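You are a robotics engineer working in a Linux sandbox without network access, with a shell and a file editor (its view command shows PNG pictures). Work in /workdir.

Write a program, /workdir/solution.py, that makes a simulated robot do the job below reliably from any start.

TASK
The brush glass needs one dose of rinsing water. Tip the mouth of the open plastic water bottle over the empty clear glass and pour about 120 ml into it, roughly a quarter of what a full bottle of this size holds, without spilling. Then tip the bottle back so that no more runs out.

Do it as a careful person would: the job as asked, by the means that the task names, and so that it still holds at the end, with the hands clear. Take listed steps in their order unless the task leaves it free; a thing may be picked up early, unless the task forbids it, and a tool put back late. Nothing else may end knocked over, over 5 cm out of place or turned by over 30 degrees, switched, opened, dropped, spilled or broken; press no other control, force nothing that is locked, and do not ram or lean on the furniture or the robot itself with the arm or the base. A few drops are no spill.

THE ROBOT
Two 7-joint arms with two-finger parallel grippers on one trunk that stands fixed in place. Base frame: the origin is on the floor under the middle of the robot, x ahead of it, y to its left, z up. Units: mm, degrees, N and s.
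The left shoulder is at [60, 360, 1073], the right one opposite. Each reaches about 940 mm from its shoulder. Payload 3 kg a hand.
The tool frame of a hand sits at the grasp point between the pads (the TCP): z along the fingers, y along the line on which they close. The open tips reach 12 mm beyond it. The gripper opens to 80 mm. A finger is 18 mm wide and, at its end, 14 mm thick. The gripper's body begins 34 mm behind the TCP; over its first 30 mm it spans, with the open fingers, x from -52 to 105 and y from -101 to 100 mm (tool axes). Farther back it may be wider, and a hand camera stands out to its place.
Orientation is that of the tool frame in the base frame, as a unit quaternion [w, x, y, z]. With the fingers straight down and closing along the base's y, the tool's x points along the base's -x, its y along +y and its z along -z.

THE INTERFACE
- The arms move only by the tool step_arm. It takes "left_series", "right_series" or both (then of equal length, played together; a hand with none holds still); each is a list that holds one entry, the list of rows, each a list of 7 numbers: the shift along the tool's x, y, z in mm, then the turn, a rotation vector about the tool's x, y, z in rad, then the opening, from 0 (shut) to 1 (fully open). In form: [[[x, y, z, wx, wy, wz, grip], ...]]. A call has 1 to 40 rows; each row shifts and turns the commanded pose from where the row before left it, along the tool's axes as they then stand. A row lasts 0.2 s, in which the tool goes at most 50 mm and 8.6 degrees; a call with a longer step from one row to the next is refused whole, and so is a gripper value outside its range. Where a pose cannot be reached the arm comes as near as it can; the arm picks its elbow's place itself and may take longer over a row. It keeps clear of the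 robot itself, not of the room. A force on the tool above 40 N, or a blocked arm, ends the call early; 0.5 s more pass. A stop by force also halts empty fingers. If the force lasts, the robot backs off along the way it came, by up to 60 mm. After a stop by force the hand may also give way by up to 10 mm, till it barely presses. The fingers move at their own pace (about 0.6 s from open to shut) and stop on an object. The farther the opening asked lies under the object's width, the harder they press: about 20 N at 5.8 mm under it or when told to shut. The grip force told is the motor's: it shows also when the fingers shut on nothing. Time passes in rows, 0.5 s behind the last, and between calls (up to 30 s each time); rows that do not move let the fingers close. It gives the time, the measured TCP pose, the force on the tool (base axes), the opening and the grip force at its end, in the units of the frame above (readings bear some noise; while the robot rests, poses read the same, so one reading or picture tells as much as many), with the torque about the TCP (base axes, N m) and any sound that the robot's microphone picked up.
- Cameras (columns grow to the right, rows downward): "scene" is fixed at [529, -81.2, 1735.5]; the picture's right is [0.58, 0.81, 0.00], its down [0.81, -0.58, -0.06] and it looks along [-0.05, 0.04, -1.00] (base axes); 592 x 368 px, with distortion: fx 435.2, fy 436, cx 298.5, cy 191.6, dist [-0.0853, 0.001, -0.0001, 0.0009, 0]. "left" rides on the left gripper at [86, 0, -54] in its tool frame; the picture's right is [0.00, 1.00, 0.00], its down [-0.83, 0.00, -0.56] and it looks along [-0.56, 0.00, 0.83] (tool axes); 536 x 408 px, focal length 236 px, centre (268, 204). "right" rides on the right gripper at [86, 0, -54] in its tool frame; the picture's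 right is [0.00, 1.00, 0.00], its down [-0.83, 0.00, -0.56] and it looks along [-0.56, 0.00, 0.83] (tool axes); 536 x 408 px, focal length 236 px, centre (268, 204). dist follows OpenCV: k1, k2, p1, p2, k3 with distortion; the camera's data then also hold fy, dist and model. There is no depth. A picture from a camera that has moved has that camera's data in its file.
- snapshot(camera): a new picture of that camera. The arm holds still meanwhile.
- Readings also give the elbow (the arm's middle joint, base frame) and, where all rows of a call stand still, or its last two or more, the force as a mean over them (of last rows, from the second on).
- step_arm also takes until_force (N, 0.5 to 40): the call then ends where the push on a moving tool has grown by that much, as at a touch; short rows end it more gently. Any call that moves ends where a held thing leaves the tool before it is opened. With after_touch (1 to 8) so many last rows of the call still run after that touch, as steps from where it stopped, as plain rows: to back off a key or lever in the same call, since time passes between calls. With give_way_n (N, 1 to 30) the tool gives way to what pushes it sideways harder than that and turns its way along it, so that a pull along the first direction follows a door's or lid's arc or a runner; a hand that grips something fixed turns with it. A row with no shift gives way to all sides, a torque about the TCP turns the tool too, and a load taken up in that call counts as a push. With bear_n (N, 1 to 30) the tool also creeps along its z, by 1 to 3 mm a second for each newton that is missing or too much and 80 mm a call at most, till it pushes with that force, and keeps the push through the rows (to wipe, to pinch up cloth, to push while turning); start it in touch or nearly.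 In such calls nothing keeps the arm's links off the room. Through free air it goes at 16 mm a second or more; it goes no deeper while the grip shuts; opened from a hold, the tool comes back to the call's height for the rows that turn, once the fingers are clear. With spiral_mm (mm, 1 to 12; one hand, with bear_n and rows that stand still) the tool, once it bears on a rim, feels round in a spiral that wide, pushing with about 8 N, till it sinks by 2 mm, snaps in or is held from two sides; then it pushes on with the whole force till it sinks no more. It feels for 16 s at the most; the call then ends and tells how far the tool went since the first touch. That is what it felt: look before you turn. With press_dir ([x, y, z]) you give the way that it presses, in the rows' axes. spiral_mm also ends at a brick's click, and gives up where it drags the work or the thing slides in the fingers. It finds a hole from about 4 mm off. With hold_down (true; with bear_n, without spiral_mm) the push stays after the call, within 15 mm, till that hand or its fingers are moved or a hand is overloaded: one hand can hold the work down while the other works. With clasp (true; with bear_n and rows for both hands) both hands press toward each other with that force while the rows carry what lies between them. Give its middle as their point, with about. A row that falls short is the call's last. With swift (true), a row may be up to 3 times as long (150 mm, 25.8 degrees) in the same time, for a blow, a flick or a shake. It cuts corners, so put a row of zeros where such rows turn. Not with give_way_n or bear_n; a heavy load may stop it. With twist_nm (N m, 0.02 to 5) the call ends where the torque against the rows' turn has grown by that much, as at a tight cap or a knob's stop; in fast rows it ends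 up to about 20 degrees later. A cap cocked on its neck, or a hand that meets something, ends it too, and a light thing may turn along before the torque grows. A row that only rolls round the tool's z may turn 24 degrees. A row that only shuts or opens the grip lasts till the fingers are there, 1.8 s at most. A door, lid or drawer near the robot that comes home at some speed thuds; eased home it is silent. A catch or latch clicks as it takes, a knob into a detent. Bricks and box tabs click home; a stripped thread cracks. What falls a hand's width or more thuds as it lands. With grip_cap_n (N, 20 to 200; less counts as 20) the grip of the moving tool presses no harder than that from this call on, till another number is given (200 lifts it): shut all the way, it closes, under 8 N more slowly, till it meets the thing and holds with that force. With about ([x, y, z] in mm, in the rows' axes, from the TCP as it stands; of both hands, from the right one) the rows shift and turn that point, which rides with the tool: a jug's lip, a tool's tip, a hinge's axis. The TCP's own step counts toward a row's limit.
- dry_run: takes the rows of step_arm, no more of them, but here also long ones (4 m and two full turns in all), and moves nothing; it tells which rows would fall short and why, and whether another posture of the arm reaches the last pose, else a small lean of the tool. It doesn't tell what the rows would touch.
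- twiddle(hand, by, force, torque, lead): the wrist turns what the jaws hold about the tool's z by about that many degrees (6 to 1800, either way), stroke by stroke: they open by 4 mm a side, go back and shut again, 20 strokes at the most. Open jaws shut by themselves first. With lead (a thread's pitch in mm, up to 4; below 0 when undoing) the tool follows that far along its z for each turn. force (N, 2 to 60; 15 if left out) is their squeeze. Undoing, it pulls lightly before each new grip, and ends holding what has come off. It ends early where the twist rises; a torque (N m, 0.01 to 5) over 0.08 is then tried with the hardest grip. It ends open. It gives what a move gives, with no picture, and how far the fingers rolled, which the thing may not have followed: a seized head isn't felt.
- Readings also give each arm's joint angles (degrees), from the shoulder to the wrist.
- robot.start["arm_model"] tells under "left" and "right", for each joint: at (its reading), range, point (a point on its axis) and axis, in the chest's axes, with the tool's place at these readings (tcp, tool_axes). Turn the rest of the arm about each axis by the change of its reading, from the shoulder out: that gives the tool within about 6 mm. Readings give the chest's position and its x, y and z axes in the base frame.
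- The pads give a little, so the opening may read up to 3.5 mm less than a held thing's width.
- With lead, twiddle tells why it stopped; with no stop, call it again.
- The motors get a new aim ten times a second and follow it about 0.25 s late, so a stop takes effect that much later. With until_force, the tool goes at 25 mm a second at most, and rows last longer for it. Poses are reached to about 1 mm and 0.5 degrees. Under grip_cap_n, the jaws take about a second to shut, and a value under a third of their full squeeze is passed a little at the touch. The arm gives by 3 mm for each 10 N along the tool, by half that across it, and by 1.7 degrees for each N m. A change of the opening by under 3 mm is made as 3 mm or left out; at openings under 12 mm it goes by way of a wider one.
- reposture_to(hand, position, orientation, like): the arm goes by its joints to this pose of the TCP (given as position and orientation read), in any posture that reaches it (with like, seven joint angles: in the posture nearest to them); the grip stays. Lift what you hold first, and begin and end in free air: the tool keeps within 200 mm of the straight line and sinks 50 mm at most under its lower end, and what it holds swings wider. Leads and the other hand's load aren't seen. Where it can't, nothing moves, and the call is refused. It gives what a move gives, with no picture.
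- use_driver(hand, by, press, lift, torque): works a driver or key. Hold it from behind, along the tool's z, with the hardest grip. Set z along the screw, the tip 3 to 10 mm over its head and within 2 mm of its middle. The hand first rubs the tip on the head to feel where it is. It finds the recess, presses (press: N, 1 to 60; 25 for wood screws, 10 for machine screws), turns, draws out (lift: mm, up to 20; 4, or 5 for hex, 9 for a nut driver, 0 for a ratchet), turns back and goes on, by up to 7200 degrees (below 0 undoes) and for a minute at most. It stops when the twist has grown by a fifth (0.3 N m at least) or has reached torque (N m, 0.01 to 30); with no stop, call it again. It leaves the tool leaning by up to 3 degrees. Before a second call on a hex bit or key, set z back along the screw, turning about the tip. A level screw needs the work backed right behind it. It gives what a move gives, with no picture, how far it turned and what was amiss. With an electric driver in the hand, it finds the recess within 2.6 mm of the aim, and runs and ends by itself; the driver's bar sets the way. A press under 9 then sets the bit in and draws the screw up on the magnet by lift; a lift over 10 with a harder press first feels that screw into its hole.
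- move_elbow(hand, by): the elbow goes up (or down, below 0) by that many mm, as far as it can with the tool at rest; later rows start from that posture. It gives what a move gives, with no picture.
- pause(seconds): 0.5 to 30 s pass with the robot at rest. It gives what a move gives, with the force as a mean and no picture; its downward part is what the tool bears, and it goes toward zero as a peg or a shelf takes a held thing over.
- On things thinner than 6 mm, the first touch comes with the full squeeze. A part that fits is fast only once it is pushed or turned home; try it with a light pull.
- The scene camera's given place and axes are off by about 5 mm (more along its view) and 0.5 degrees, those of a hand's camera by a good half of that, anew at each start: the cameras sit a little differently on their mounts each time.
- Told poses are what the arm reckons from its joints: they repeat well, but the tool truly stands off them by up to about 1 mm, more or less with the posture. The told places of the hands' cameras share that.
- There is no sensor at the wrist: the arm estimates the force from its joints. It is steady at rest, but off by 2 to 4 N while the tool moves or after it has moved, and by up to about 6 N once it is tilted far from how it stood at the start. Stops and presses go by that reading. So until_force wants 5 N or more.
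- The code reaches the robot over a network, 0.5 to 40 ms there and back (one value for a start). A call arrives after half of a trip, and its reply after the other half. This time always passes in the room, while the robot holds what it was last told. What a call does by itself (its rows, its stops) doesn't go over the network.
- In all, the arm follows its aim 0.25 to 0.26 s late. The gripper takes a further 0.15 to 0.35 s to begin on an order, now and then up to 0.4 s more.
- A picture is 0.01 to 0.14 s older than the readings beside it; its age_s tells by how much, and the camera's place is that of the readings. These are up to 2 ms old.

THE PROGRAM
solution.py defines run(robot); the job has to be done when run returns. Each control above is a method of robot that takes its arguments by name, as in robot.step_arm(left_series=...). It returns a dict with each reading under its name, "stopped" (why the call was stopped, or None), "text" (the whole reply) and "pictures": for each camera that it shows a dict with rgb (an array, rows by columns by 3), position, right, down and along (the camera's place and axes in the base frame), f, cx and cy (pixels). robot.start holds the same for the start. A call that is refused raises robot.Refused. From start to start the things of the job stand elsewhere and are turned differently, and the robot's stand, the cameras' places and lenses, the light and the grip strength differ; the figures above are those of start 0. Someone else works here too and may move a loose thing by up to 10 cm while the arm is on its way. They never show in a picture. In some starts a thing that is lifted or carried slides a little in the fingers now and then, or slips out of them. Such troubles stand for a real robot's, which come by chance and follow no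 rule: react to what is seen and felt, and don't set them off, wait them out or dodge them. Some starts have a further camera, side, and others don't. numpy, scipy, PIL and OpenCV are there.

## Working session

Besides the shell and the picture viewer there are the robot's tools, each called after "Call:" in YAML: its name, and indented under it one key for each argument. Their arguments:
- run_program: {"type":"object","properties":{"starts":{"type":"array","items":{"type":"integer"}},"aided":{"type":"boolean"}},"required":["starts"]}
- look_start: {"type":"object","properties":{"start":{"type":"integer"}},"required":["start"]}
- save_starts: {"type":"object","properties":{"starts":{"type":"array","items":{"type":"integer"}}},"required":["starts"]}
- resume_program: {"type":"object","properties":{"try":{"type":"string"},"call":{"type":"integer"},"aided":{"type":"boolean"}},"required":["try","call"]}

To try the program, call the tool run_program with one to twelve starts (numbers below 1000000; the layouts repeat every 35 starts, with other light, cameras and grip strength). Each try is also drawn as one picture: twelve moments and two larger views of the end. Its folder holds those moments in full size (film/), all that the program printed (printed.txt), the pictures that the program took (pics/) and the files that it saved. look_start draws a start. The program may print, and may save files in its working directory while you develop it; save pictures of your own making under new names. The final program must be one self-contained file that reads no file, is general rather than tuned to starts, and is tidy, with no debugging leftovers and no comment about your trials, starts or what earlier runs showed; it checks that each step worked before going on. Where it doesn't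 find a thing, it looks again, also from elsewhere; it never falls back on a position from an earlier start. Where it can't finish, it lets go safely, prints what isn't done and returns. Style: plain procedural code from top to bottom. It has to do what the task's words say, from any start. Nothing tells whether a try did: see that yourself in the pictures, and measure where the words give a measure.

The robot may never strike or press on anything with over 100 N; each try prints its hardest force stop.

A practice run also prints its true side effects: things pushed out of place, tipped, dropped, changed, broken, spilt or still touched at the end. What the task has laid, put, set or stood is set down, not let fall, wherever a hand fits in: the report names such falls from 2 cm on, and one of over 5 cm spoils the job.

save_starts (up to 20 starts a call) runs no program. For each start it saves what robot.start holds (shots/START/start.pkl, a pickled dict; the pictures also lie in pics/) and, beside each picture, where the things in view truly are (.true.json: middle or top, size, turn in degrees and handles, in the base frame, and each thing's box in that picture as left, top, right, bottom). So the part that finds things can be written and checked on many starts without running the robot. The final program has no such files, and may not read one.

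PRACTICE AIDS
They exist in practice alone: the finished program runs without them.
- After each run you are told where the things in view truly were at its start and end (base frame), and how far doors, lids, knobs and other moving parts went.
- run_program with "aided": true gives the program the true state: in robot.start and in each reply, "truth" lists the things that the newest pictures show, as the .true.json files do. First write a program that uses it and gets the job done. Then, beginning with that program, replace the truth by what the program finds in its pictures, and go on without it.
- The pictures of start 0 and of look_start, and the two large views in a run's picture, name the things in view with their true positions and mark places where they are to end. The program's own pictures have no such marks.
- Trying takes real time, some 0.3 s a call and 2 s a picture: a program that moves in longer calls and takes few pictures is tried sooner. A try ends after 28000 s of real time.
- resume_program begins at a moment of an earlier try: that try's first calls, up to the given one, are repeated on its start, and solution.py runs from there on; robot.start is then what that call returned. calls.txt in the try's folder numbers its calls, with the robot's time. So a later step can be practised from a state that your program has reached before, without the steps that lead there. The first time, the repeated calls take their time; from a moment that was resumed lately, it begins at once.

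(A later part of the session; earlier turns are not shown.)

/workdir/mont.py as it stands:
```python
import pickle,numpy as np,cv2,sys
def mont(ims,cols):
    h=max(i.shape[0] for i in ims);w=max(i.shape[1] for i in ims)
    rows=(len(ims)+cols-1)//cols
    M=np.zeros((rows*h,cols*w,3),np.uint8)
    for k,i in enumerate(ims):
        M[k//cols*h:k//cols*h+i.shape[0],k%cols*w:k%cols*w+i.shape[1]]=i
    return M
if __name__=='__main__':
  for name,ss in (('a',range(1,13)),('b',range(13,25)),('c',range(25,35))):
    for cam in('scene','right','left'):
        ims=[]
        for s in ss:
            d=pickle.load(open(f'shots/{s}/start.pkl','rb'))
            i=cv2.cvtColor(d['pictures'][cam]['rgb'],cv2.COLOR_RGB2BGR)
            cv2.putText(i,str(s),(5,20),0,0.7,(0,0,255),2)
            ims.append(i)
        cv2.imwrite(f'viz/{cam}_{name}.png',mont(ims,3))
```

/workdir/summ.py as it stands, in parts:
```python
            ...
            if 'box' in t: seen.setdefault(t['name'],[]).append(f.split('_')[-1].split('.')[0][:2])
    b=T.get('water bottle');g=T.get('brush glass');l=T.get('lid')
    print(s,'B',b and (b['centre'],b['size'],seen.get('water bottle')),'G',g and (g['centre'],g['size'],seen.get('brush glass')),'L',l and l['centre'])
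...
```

View /workdir/viz/scene_a.png

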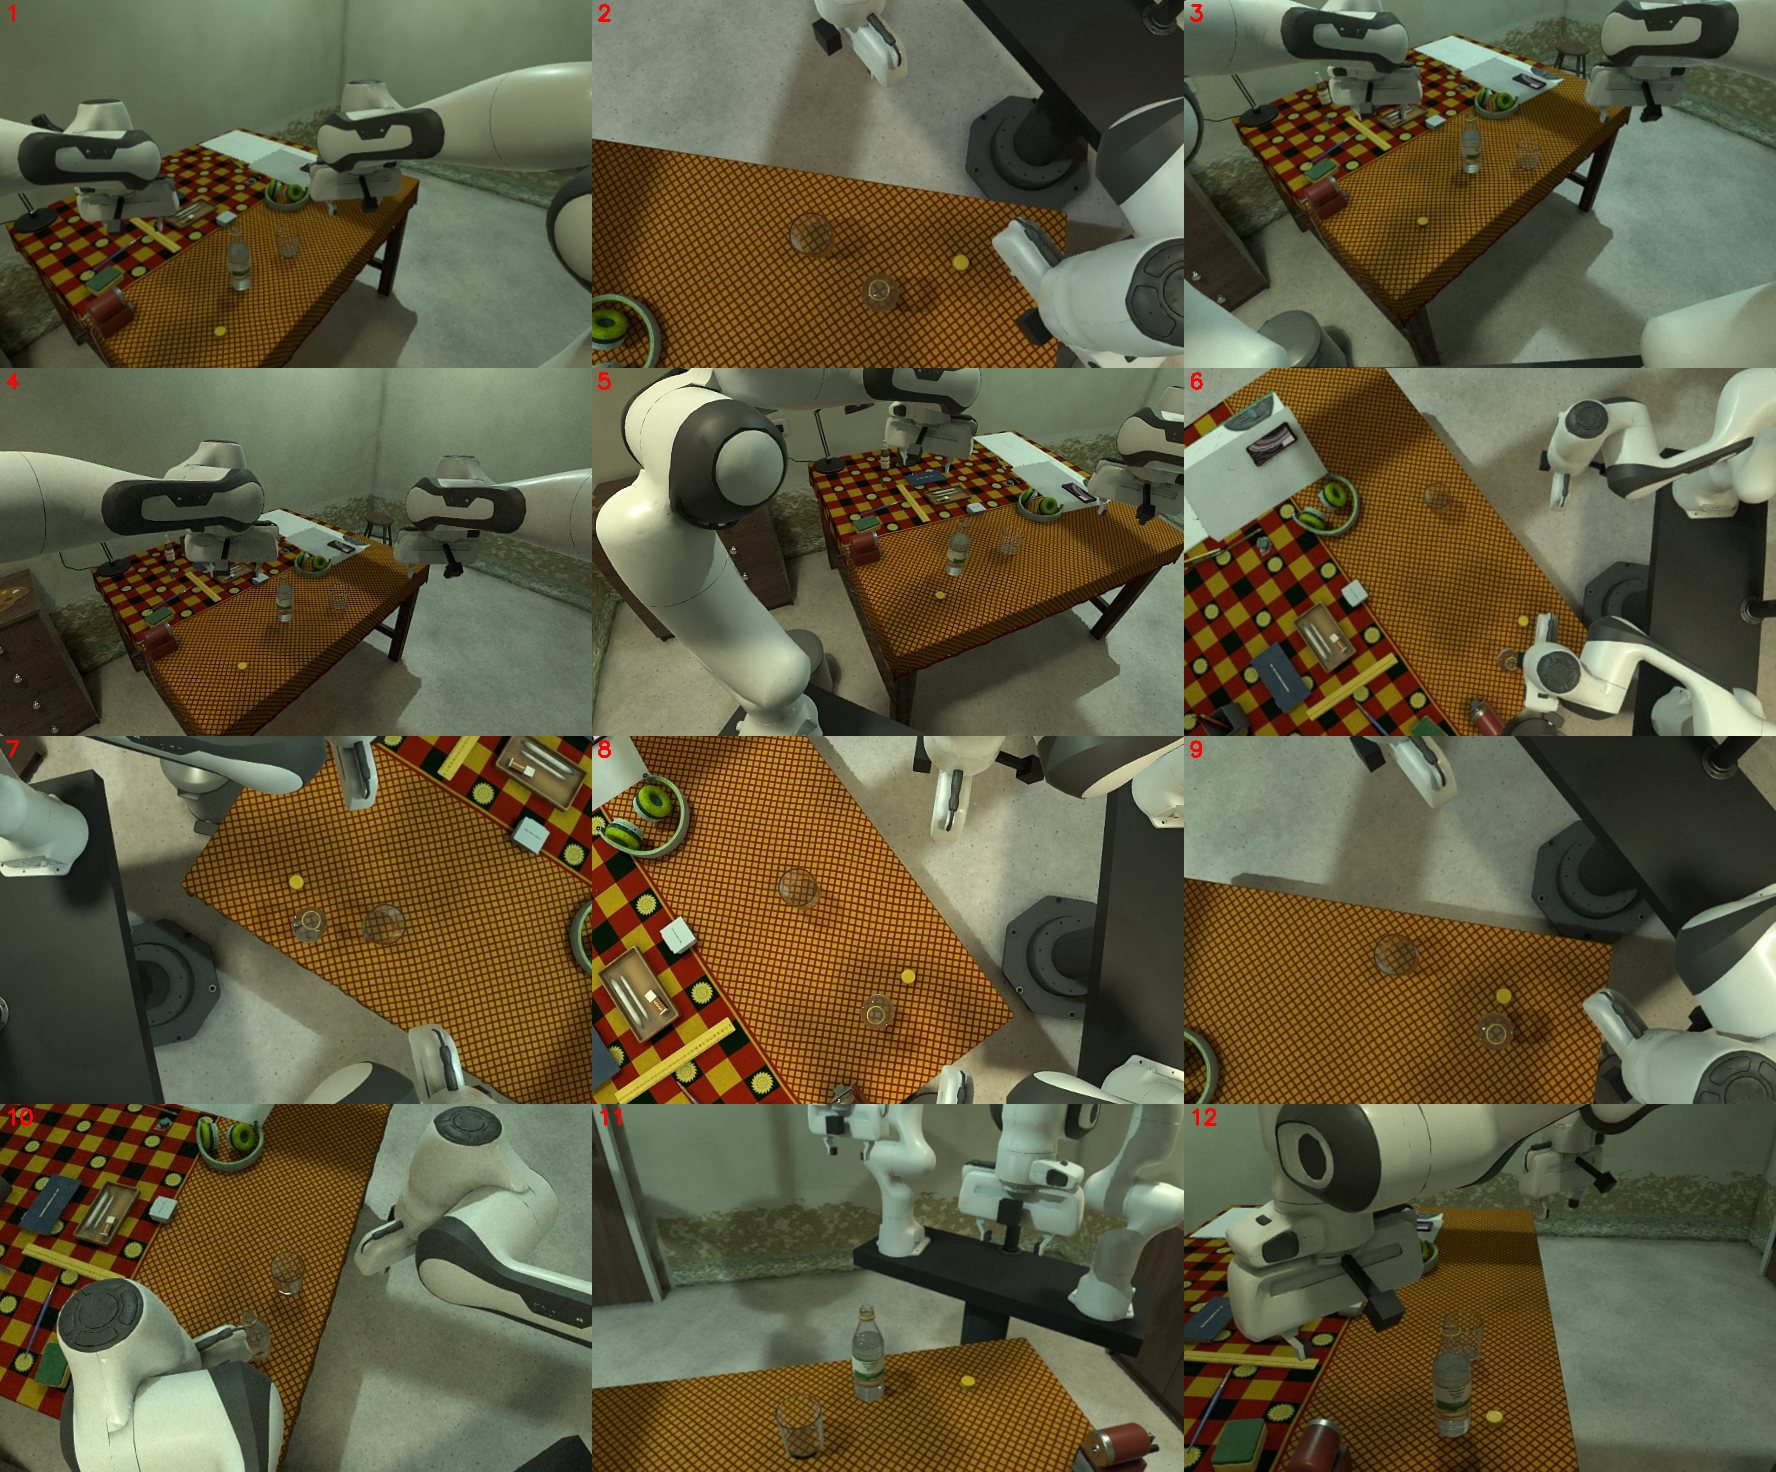

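View /workdir/viz/right_a.png

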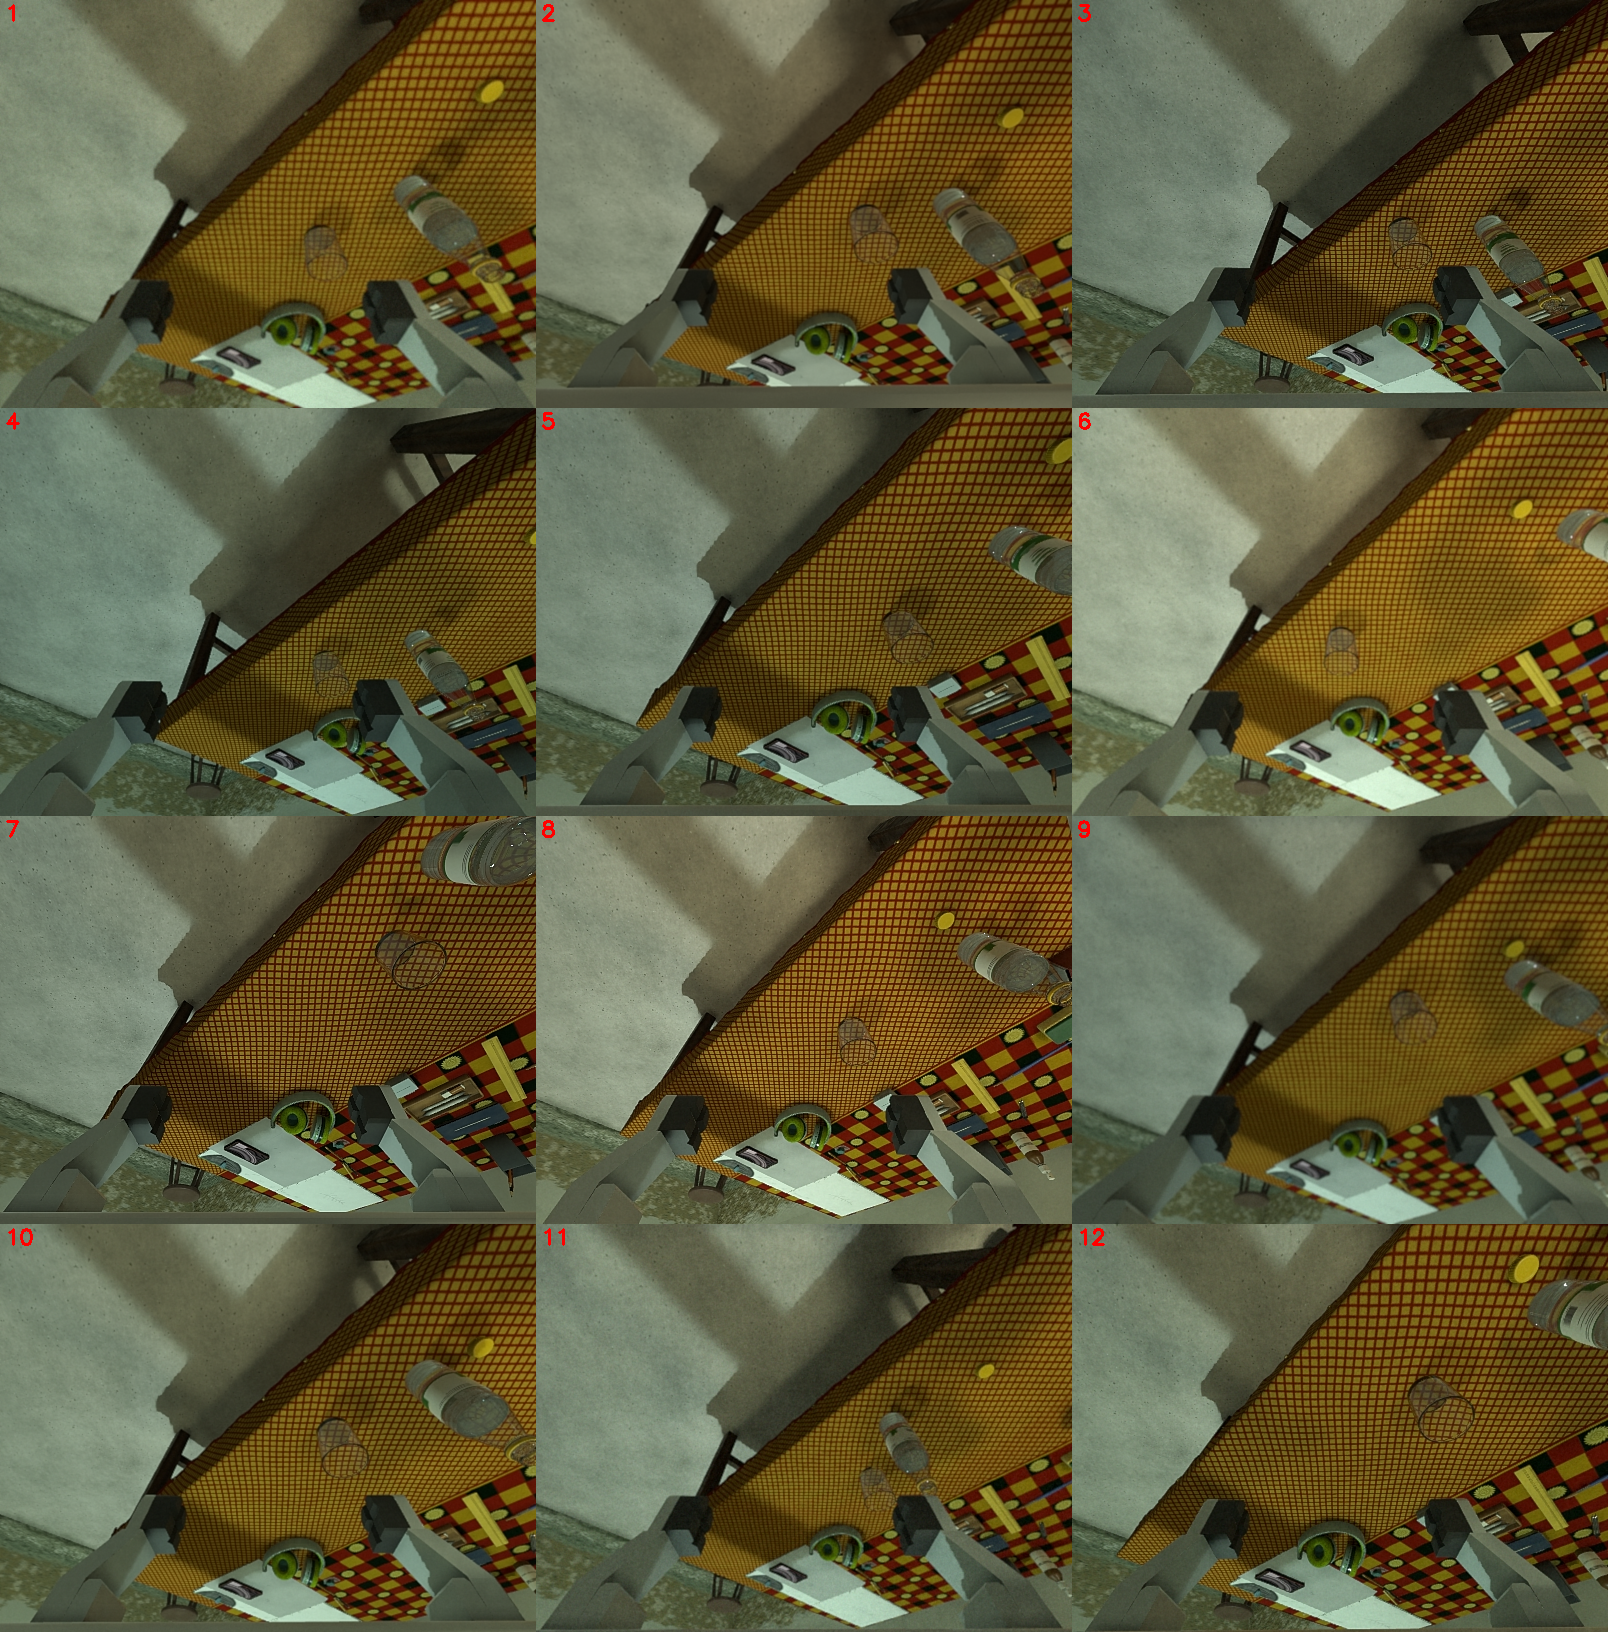

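```bash
cd /workdir; cat > crops.py <<'E'
import pickle,json,glob,numpy as np,cv2
from mont import mont
for nm,tag in(('water bottle','b'),('brush glass','g')):
    L=[]
    for s in range(35):
        d=pickle.load(open(f'shots/{s}/start.pkl','rb'))
        for cam in d['pictures']:
            for t in json.load(open(f'shots/{s}/pics/000_{cam}.true.json'))['things']:
                if t['name']==nm and 'box' in t:
                    l,tp,r,b=t['box'];im=d['pictures'][cam]['rgb']
                    if l<2 or tp<2 or r>im.shape[1]-3 or b>im.shape[0]-3: continue
                    L.append((max(r-l,b-tp),s,cam,t['box'],im))
    L.sort(key=lambda x:-x[0])
    ims=[]
    for sz,s,cam,(l,tp,r,b),im in L[:20]:
        c=((l+r)/2,(tp+b)/2);k=380/(sz*1.15)
        M=np.array([[k,0,190-k*c[0]],[0,k,190-k*c[1]]])
        i=cv2.warpAffine(im[...,::-1].copy(),M,(380,380),flags=cv2.INTER_CUBIC)
        i=np.clip(i*(110/i.mean())*0.8,0,255).astype(np.uint8)
        cv2.putText(i,f'{s} {cam} {sz}',(5,20),0,0.6,(0,0,255),2);ims.append(i)
    cv2.imwrite(f'viz/crop_{tag}.png',mont(ims,5))
E
python3 crops.py
```

```text
(no output)
```

View /workdir/viz/crop_b.png

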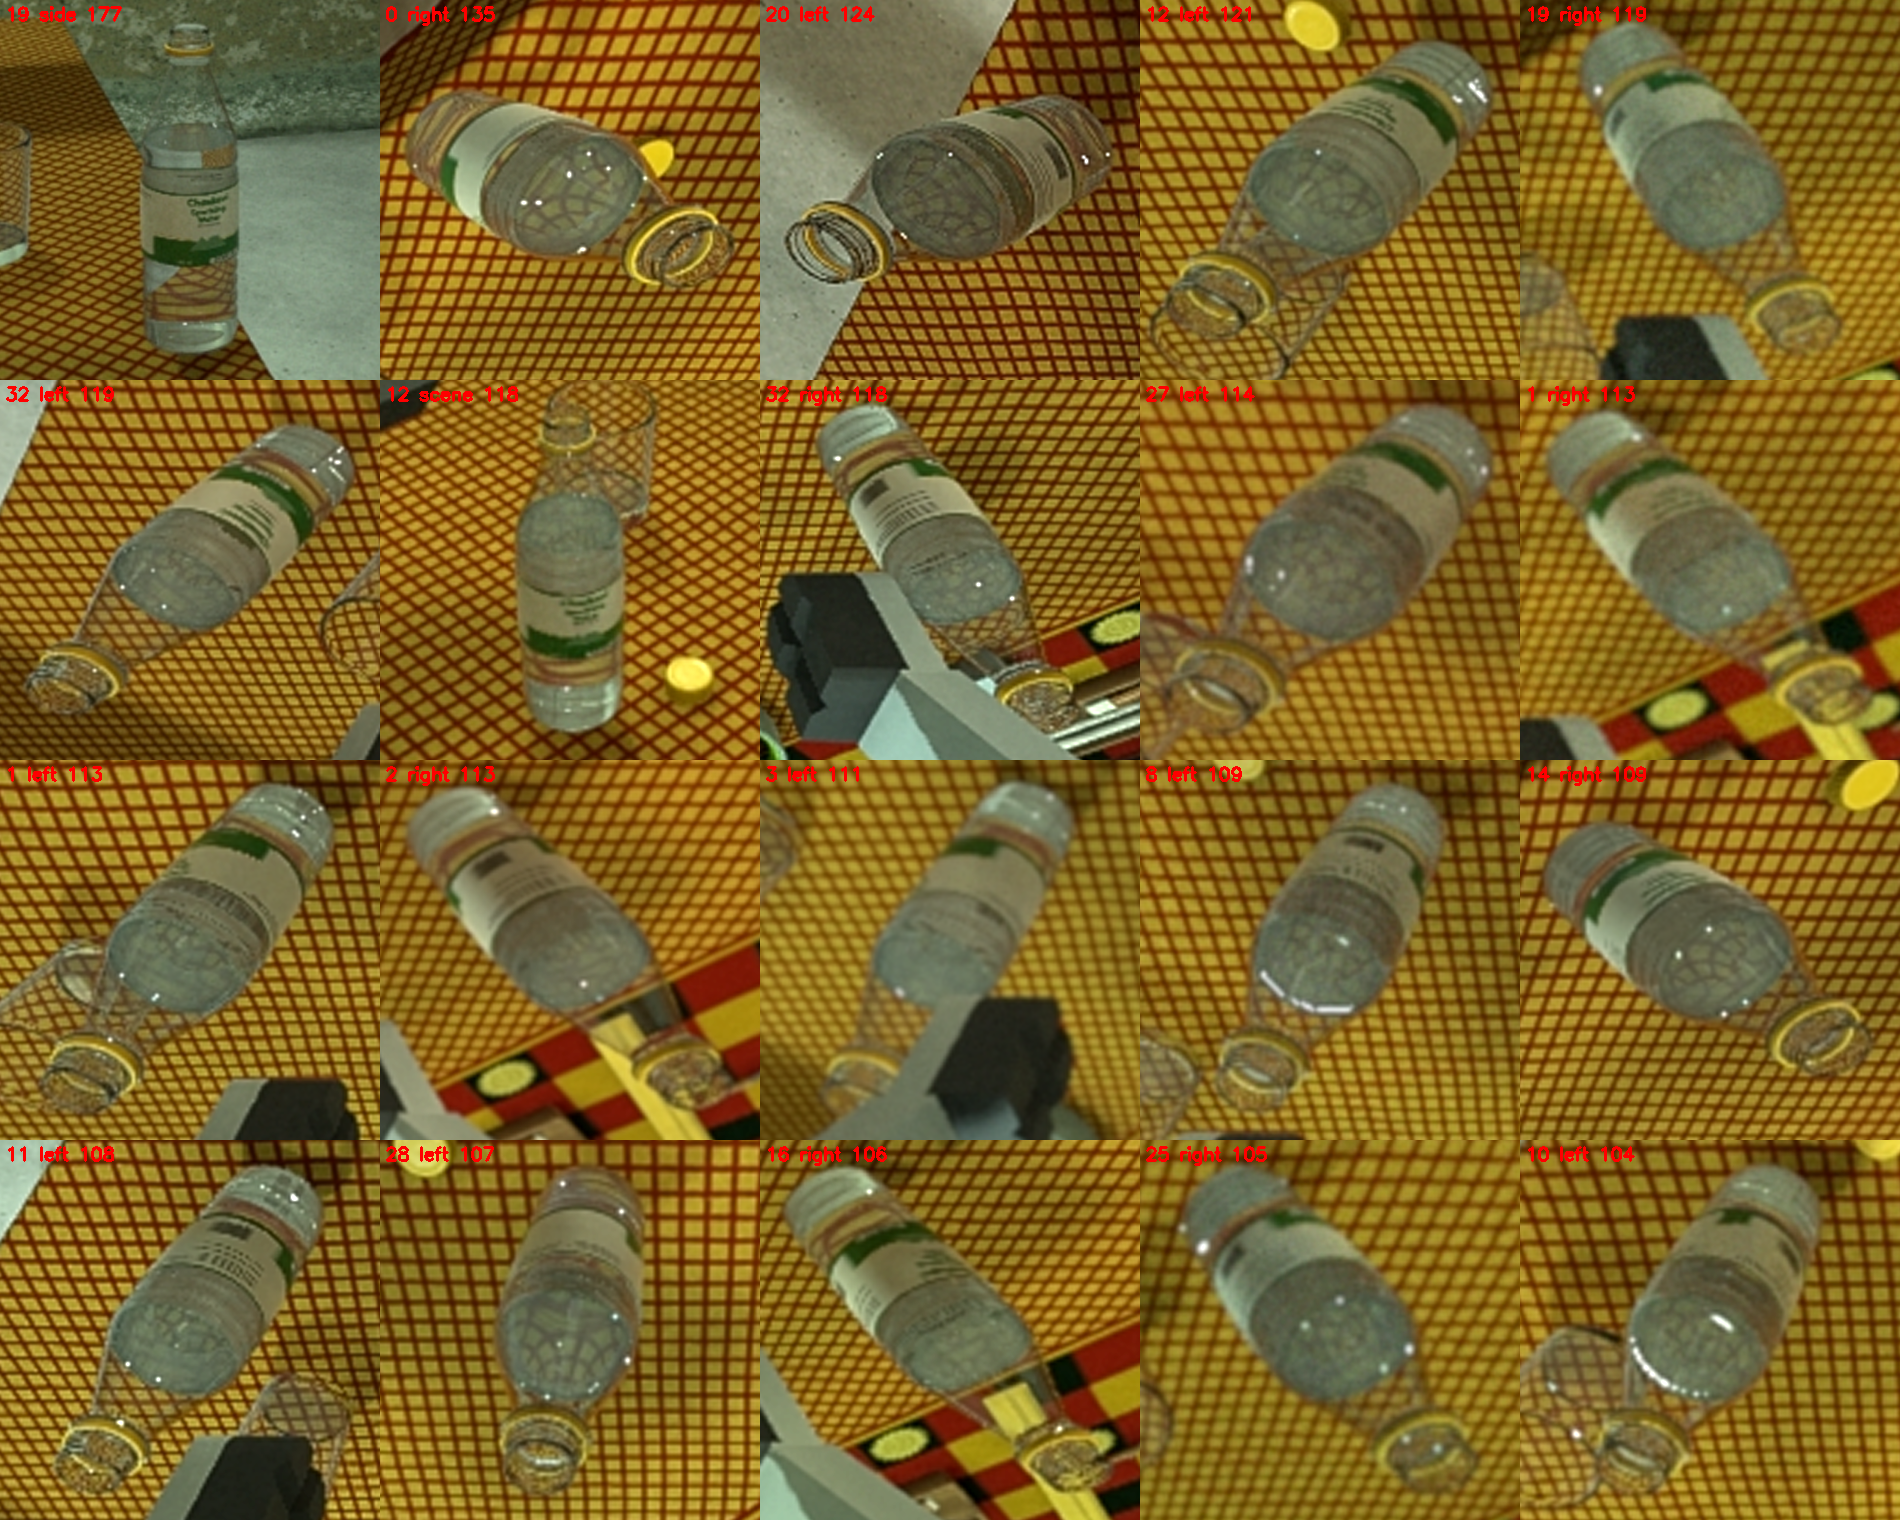

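View /workdir/viz/crop_g.png

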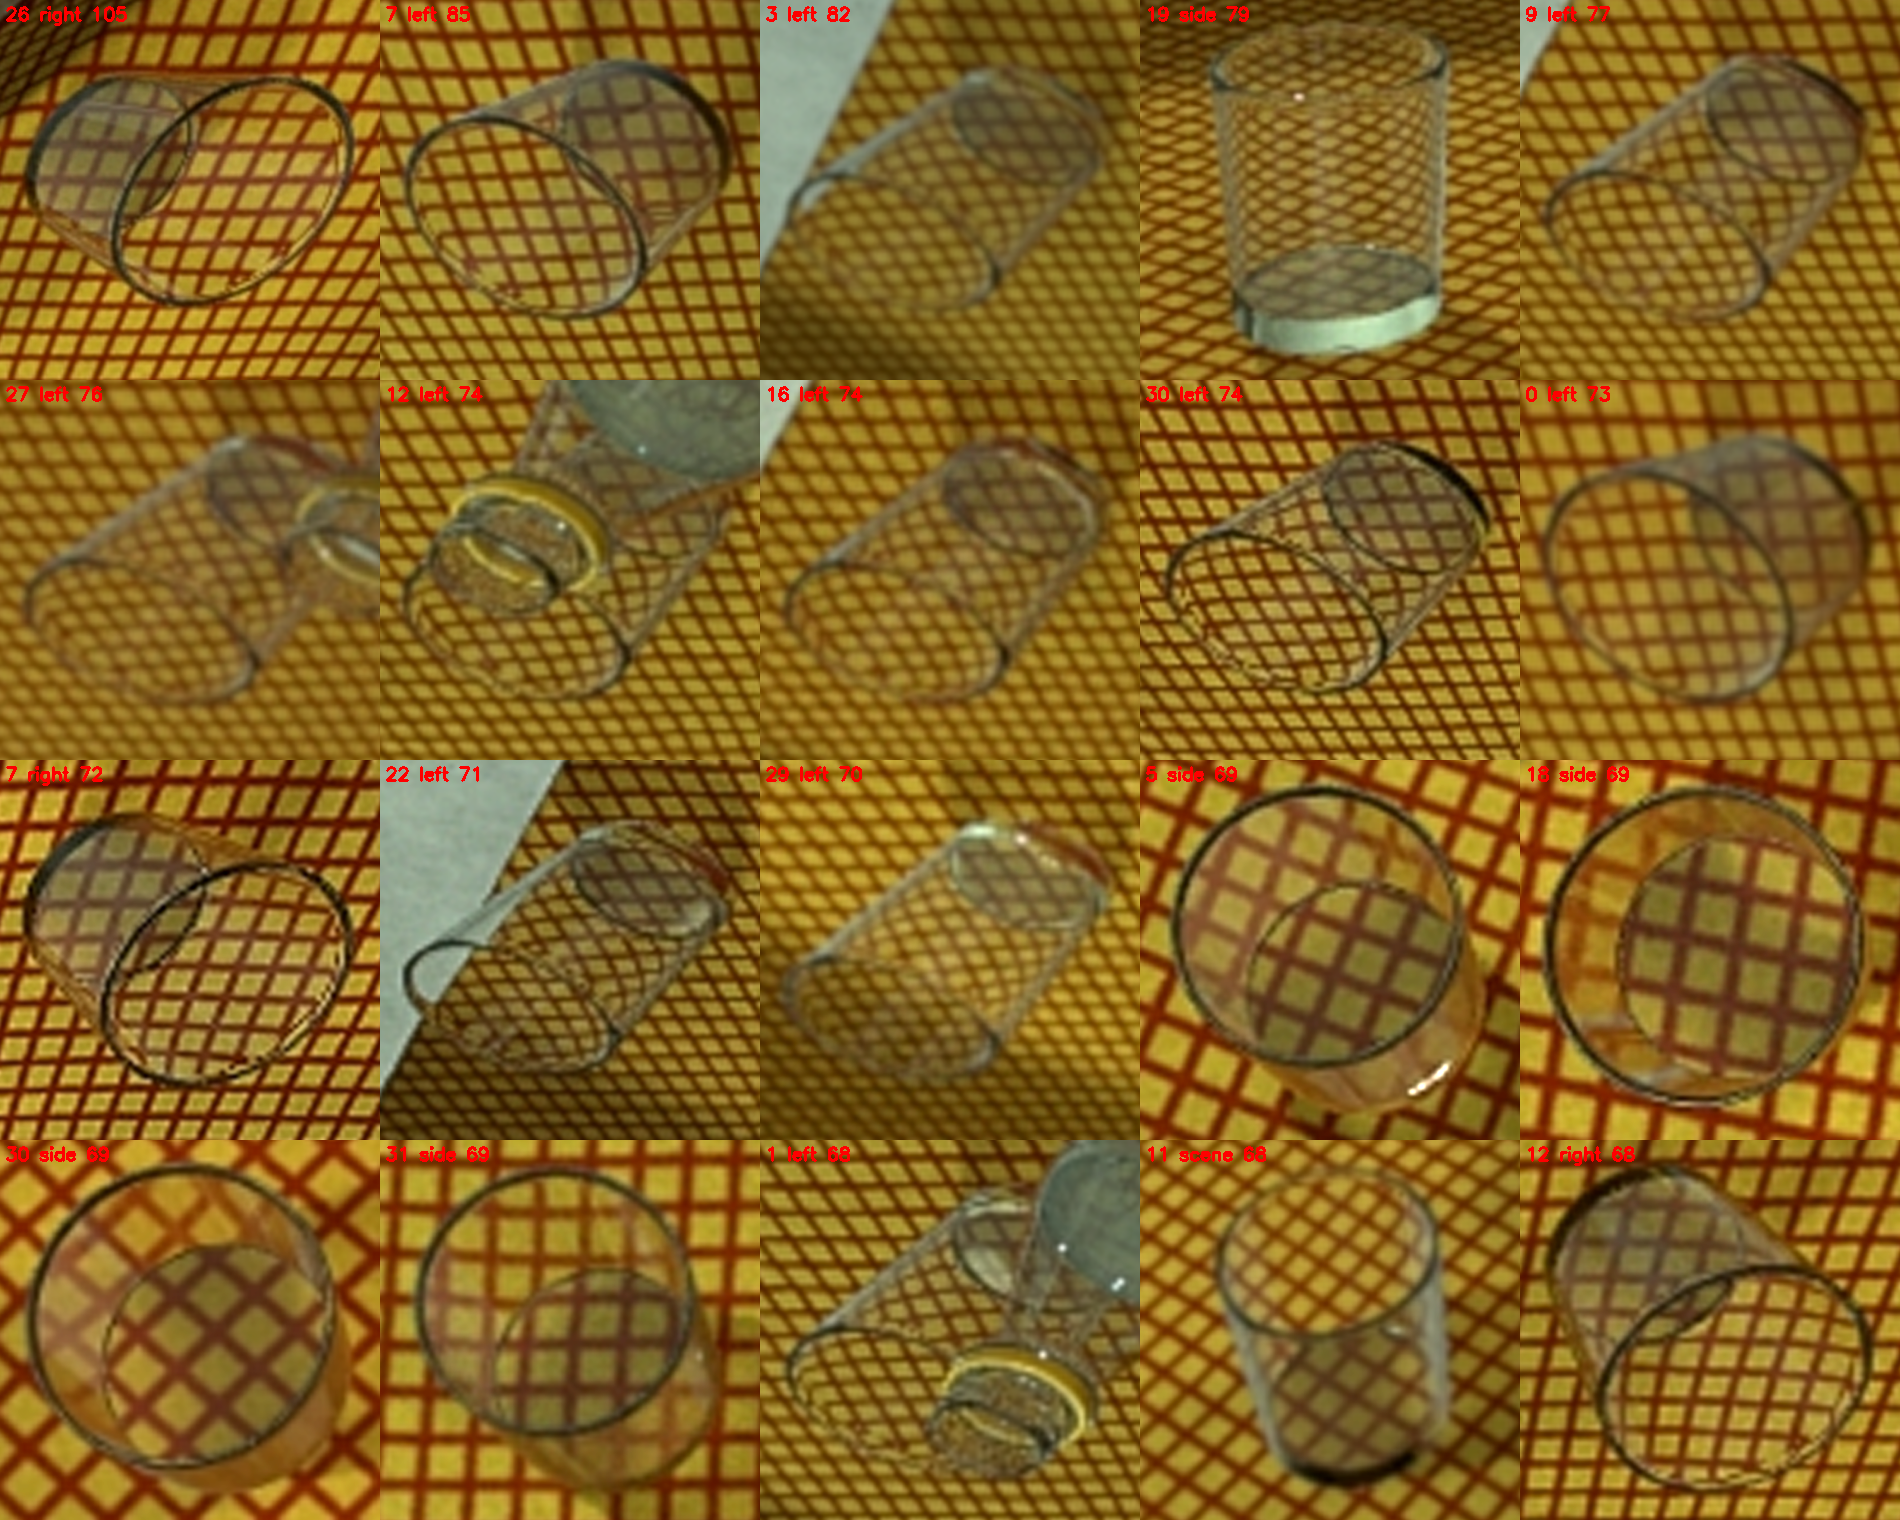

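```bash
cd /workdir; cat > kin.py <<'E'
import numpy as np,pickle
from scipy.spatial.transform import Rotation as Rot
def rodr(a,t):
    K=np.array([[0,-a[2],a[1]],[a[2],0,-a[0]],[-a[1],a[0],0]])
    return np.eye(3)+np.sin(t)*K+(1-np.cos(t))*K@K
class Arm:
    def __init__(s,d,hand):
        m=d['arm_model'][hand];s.at=np.array(m['at']);s.rg=np.array(m['range'])
        s.pt=np.array(m['point'])+d['chest position'];s.ax=np.array(m['axis']);s.ax/=np.linalg.norm(s.ax,axis=1)[:,None]
        s.tcp=np.array(m['tcp'])+d['chest position'];s.R=Rot.from_matrix(np.array(m['tool_axes']).T).as_matrix()
    def fk(s,q):
        R=np.eye(3);t=np.zeros(3);P=[];A=[]
        for i in range(7):
            P.append(R@s.pt[i]+t);A.append(R@s.ax[i])
            r=rodr(s.ax[i],np.radians(q[i]-s.at[i]))
            t=t+R@(s.pt[i]-r@s.pt[i]);R=R@r
        return R@s.tcp+t,R@s.R,np.array(P),np.array(A)
    def ik(s,p,R,q,n=60,margin=3):
        q=np.array(q,float)
        for it in range(n):
            p0,R0,P,A=s.fk(q)
            e=np.r_[(p-p0)/300,Rot.from_matrix(R@R0.T).as_rotvec()]
            if np.linalg.norm(e)<1e-4:break
            J=np.vstack([np.cross(A,p0-P).T/300,A.T])
            dq=J.T@np.linalg.solve(J@J.T+1e-3*np.eye(6),e)
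            dq*=min(1,0.4/np.abs(dq).max())
            q=np.clip(q+np.degrees(dq),s.rg[:,0]+margin,s.rg[:,1]-margin)
        return q,np.linalg.norm(e)
def side(yaw,up=1):
    z=np.array([np.cos(yaw),np.sin(yaw),0]);x=np.array([0,0,up*1.]);return np.c_[x,np.cross(z,x),z]
if __name__=='__main__':
    d=pickle.load(open('shots/1/start.pkl','rb'));a=Arm(d,'right')
    rng=np.random.default_rng(0)
    np.set_printoptions(suppress=True,precision=0,linewidth=150)
    for p in([701,39,860],[412,202,860],[854,38,860],[510,-37,860]):
        p=np.array(p,float)
        for yaw in (20,45,70):
            S=[]
            for k in range(60):
                q,e=a.ik(p,side(np.radians(yaw)),rng.uniform(a.rg[:,0],a.rg[:,1])*[.5,.7,.5,1,1,1,1])
                if e<1e-3 and abs(q[0])<110:
                    _,_,P,A=a.fk(q);S.append((np.minimum(q-a.rg[:,0],a.rg[:,1]-q).min(),q,P[3],P[5]))
            S.sort(key=lambda x:-x[0])
            print(p,yaw,len(S))
            for x in S[:3]:print('   ',round(x[0]),x[1],x[2],x[3])
E
python3 kin.py
```

```text
[701.  39. 860.] 20 10
    14 [  71.   57.  -40.  101. -150.   49.   15.] [ 205.  -93. 1193.] [499. -11. 945.]
    14 [  71.   57.  -39.  101. -150.   50.   14.] [ 207.  -94. 1194.] [499. -11. 945.]
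    12 [  67.   54.  -35.  101. -152.   51.   11.] [ 219. -107. 1204.] [501. -16. 946.]
[701.  39. 860.] 45 14
    21 [-19.  68.  54.  99. 143.  41. -25.] [ 376. -399. 1145.] [ 581. -134.  940.]
    19 [-14.  62.  47. 100. 145.  45. -19.] [ 371. -373. 1172.] [ 575. -128.  943.]
    18 [-12.  60.  45. 100. 146.  46. -17.] [ 369. -366. 1178.] [ 573. -126.  944.]
[701.  39. 860.] 70 19
    45 [  1.  54.  26.  95. 114.  55.  19.] [ 360. -321. 1197.] [ 603. -146.  943.]
    41 [ -6.  58.  35.  94. 109.  50.  17.] [ 367. -346. 1184.] [ 606. -147.  944.]
    41 [ -7.  58.  36.  94. 109.  49.  17.] [ 367. -347. 1183.] [ 606. -147.  944.]
[412. 202. 860.] 20 10
    35 [  65.   40.    5.  117. -129.   78.  -20.] [ 165. -116. 1263.] [228. 103. 943.]
    30 [  54.   41.   17.  118. -134.   83.  -24.] [ 199. -130. 1259.] [230.  98. 941.]
    27 [-53. -72. 117. 112. -97.  31.  -1.] [ -68.  -66. 1134.] [218. 130. 948.]
[412. 202. 860.] 45 8
    21 [ -57.  -66.  122.  119. -143.   48.   33.] [ -49.  -65. 1161.] [232.  90. 934.]
    15 [ -73.  -49.  138.  121. -149.   59.   17.] [  33.  -78. 1236.] [248.  74. 944.]
    9 [  88.   40.  -25.  123. -155.   65.    6.] [ 101. -101. 1268.] [259.  62. 948.]
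[412. 202. 860.] 70 9
    16 [  4.  53.  48. 121. 148.  56. -22.] [ 341. -281. 1219.] [372.  -4. 942.]
    16 [-16.  83.  67. 117. 141.  38. -49.] [ 386. -373. 1078.] [404. -15. 918.]
    13 [ 11.  47.  40. 122. 151.  60. -16.] [ 319. -254. 1241.] [364.  -1. 945.]
[854.  38. 860.] 20 21
    9 [  44.   73.  -28.   56. -155.   33.    6.] [ 321. -165. 1096.] [656. -24. 947.]
    6 [  40.   71.  -22.   57. -158.   34.    3.] [ 327. -175. 1101.] [658. -29. 948.]
    5 [ -7.  92.  67.  57. 159.  35. -53.] [ 381. -320. 1031.] [683. -99. 913.]
[854.  38. 860.] 45 23
    27 [ 14.  72.  19.  56. 137.  36.  17.] [ 369. -257. 1098.] [689. -90. 944.]
    26 [ 11.  73.  24.  55. 134.  35.  16.] [ 371. -264. 1094.] [691. -92. 945.]
    25 [  9.  74.  28.  55. 131.  33.  14.] [ 373. -270. 1091.] [692. -93. 945.]
[854.  38. 860.] 70 13
    18 [ 20.  81.  -1.  41. 114.  58.  52.] [ 367. -253. 1043.] [ 718. -133.  914.]
    18 [ 22.  81.  -8.  41. 120.  60.  53.] [ 365. -248. 1043.] [ 717. -133.  913.]
    18 [ 24.  81. -12.  41. 124.  61.  54.] [ 364. -244. 1043.] [ 717. -132.  912.]
[510. -37. 860.] 20 16
    20 [  94.   40.  -43.  141. -144.   69.   16.] [ 100. -109. 1278.] [307. -84. 944.]
    18 [  84.   35.  -35.  142. -146.   73.   12.] [ 131. -130. 1294.] [309. -91. 946.]
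    15 [  72.   31.  -25.  143. -149.   76.    6.] [ 163. -156. 1306.] [312. -99. 947.]
[510. -37. 860.] 45 8
    17 [-34.  51.  53. 142. 147.  65. -31.] [ 326. -462. 1233.] [ 395. -215.  936.]
    17 [-34.  51.  53. 142. 147.  65. -31.] [ 326. -462. 1234.] [ 395. -215.  936.]
    15 [-30.  47.  51. 142. 149.  68. -27.] [ 322. -439. 1251.] [ 392. -212.  938.]
[510. -37. 860.] 70 23
    38 [-21.  39.  38. 136. 119.  64.  -1.] [ 311. -400. 1278.] [ 441. -232.  948.]
    38 [-16.  37.  34. 136. 120.  67.   0.] [ 307. -382. 1286.] [ 439. -231.  948.]
    37 [  1.  32.  18. 137. 125.  75.   5.] [ 293. -332. 1300.] [ 433. -229.  948.]
```

```bash
cd /workdir; cat > lib0.py <<'E'
import numpy as np, pickle, os, cv2
from scipy.spatial.transform import Rotation as Rot
def rodr(a,t):
    K=np.array([[0,-a[2],a[1]],[a[2],0,-a[0]],[-a[1],a[0],0]])
    return np.eye(3)+np.sin(t)*K+(1-np.cos(t))*K@K
class Arm:
    def __init__(s,d,hand):
        m=d['arm_model'][hand];s.at=np.array(m['at']);s.rg=np.array(m['range'])
        s.pt=np.array(m['point'])+d['chest position'];s.ax=np.array(m['axis']);s.ax/=np.linalg.norm(s.ax,axis=1)[:,None]
        s.tcp=np.array(m['tcp'])+d['chest position'];s.R=Rot.from_matrix(np.array(m['tool_axes']).T).as_matrix()
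    def fk(s,q):
        R=np.eye(3);t=np.zeros(3);P=[];A=[]
        for i in range(7):
            P.append(R@s.pt[i]+t);A.append(R@s.ax[i])
            r=rodr(s.ax[i],np.radians(q[i]-s.at[i]))
            t=t+R@(s.pt[i]-r@s.pt[i]);R=R@r
        return R@s.tcp+t,R@s.R,np.array(P),np.array(A)
    def ik(s,p,R,q,n=60,margin=3):
        q=np.array(q,float)
        for it in range(n):
            p0,R0,P,A=s.fk(q)
            e=np.r_[(p-p0)/300,Rot.from_matrix(R@R0.T).as_rotvec()]
            if np.linalg.norm(e)<1e-4:break
            J=np.vstack([np.cross(A,p0-P).T/300,A.T])
            dq=J.T@np.linalg.solve(J@J.T+1e-3*np.eye(6),e)
            dq*=min(1,0.4/np.abs(dq).max())
            q=np.clip(q+np.degrees(dq),s.rg[:,0]+margin,s.rg[:,1]-margin)
        return q,np.linalg.norm(e)
def side(yaw,up=1):
    z=np.array([np.cos(yaw),np.sin(yaw),0]);x=np.array([0,0,up*1.]);return np.c_[x,np.cross(z,x),z]
def quat(R):
    q=Rot.from_matrix(R).as_quat();return [float(q[3]),float(q[0]),float(q[1]),float(q[2])]
def pose(r,h):
    w,x,y,z=r[h+'_orientation'];return np.array(r[h+'_position'],float),Rot.from_quat([x,y,z,w]).as_matrix()
def rows_of(p,R,poses,g):
    out=[]
    for p1,R1 in poses:
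        out.append([*map(float,R.T@(p1-p)),*map(float,Rot.from_matrix(R.T@R1).as_rotvec()),g]);p,R=p1,R1
    return out
def line(p,R,p1,R1,v=40,w=7):
    rv=Rot.from_matrix(R.T@R1).as_rotvec()
    n=int(max(1,np.ceil(np.linalg.norm(p1-p)/v),np.ceil(np.degrees(np.linalg.norm(rv))/w)))
    return [(p+(p1-p)*k/n,R@Rot.from_rotvec(rv*k/n).as_matrix()) for k in range(1,n+1)]
CAM=np.array([86,0,-54.]);CR=np.c_[[0,1,0],[-0.8275,0,-0.5615],[-0.5615,0,0.8275]]
def lookat(c,t,up=(0,0,1)):
    a=np.array(t,float)-c;a/=np.linalg.norm(a);r=np.cross(a,up);r/=np.linalg.norm(r);d=np.cross(a,r)
    R=Rot.from_matrix(np.c_[r,d,a]@CR.T).as_matrix();return c-R@CAM,R
E
cat lib0.py > solution.py; cat >> solution.py <<'E'
def run(robot):
    np.set_printoptions(suppress=True,precision=1,linewidth=170)
    S={'r':robot.start};print(os.getcwd(),os.listdir('.'));print(robot.start['truth'])
    T={t['name']:t for t in robot.start['truth']['things']} if isinstance(robot.start['truth'],dict) else {t['name']:t for t in robot.start['truth']}
    B=np.array(T['water bottle']['centre']);G=np.array(T['brush glass']['centre'])
    arm=Arm(robot.start,'right');larm=Arm(robot.start,'left')
    def rep(tag,r):
        S['r']=r
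        print(tag,r['clock'],r['stopped'],r['right_position'],r['right_joint angles'],'F',r['right_ft_force'],'T',r['right_wrist_torque'],r['right_finger_gap'],r['right_grip_force'],list(r.get('pictures',{})))
    def go(h,p1,R1,g,v=40,w=7,**k):
        p,R=pose(S['r'],h);rows=rows_of(p,R,line(p,R,p1,R1,v,w),g)
        for i in range(0,len(rows),40):
            r=robot.step_arm(**{h+'_series':[rows[i:i+40]]},**k);rep('go',r)
        p,R=pose(r,h);print('   err',p-p1,np.degrees(Rot.from_matrix(R@R1.T).as_rotvec()))
        return r
    yaw=np.arctan2(B[1]+360,B[0]-60)+np.radians(25);R=side(yaw);z=R[:,2]
    pg=np.array([B[0],B[1],760+110.])-3*z
    pre=pg-130*z+[0,0,190]
    q,e=arm.ik(pre,R,[0,50,35,100,125,50,0]);print(q,e)
    r=robot.reposture_to(hand='right',position=list(map(float,pre)),orientation=quat(R),like=list(map(float,q)));rep('rep',r);print(r['text'])
    robot.snapshot(camera='right')
    go('right',pg-130*z+[0,0,60],R,1);robot.snapshot(camera='right')
    go('right',pg-130*z,R,1);r=robot.snapshot(camera='right');print(r['text'],r.get('truth'))
    go('right',pg-50*z,R,1);robot.snapshot(camera='right')
    go('right',pg,R,1,v=15);robot.snapshot(camera='right')
    rep('pause',robot.pause(seconds=1))
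    r=robot.step_arm(right_series=[[[0,0,0,0,0,0,0]]*3],grip_cap_n=30);rep('grip',r)
    rep('pause',robot.pause(seconds=1))
    go('right',pg+[0,0,40],R,0,v=10);robot.snapshot(camera='right')
    rep('pause',robot.pause(seconds=1));rep('pause',robot.pause(seconds=3));print(S['r']['text'],S['r'].get('truth'))
    # left camera
    c=G+np.array([20,300,170.]);pl,Rl=lookat(c,G,up=(0,0,-1))
    print('left',pl,Rl)
    r=robot.dry_run(left_series=[rows_of(*pose(S['r'],'left'),[(pl,Rl)],1)]);print(r['text'])
    go('left',pl,Rl,1);robot.snapshot(camera='left')
    yaw2=np.arctan2(G[1]+360,G[0]-60)+np.radians(45);R2=side(yaw2);z=R2[:,2];d=np.array([z[1],-z[0],0])
    def at(th,lipz):
        Rt=rodr(z,np.radians(th))@R2
        lip=np.array([G[0],G[1],760+lipz])-12*d
        return lip-Rt@np.array([103,0,3.])-11*(rodr(z,np.radians(th))@d),Rt
    p,Rt=at(0,250);go('right',p-60*d,Rt,0,v=20,w=4)
    for th,lz in((20,230),(40,200),(50,185),(55,175),(60,165),(63,160),(66,155),(69,150),(72,145),(75,140),(78,135),(81,130),(84,130)):
        go('right',*at(th,lz),0,v=10,w=2)
        if th>=50:
            robot.snapshot(camera='left')
            rep('p%d'%th,robot.pause(seconds=1));rep('p%d'%th,robot.pause(seconds=2))
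            r=robot.snapshot(camera='right');print([t for t in r['truth'] if t['name']in('water bottle','brush glass')] if isinstance(r['truth'],list) else r['truth'])
    for th,lz in((60,165),(40,200),(20,230)):go('right',*at(th,lz),0,v=20,w=4)
    go('right',p-60*d,side(yaw2),0,v=20,w=4)
    go('right',pg+[0,0,40],R,0,v=20,w=4);rep('pause',robot.pause(seconds=1));robot.snapshot(camera='left');robot.snapshot(camera='right')
    go('right',pg,R,0,v=8)
    r=robot.step_arm(right_series=[[[0,0,0,0,0,0,1]]*3]);rep('open',r)
    go('right',pg-100*R[:,2],R,1,v=20);robot.snapshot(camera='right')
E
```

```text
(no output)
```

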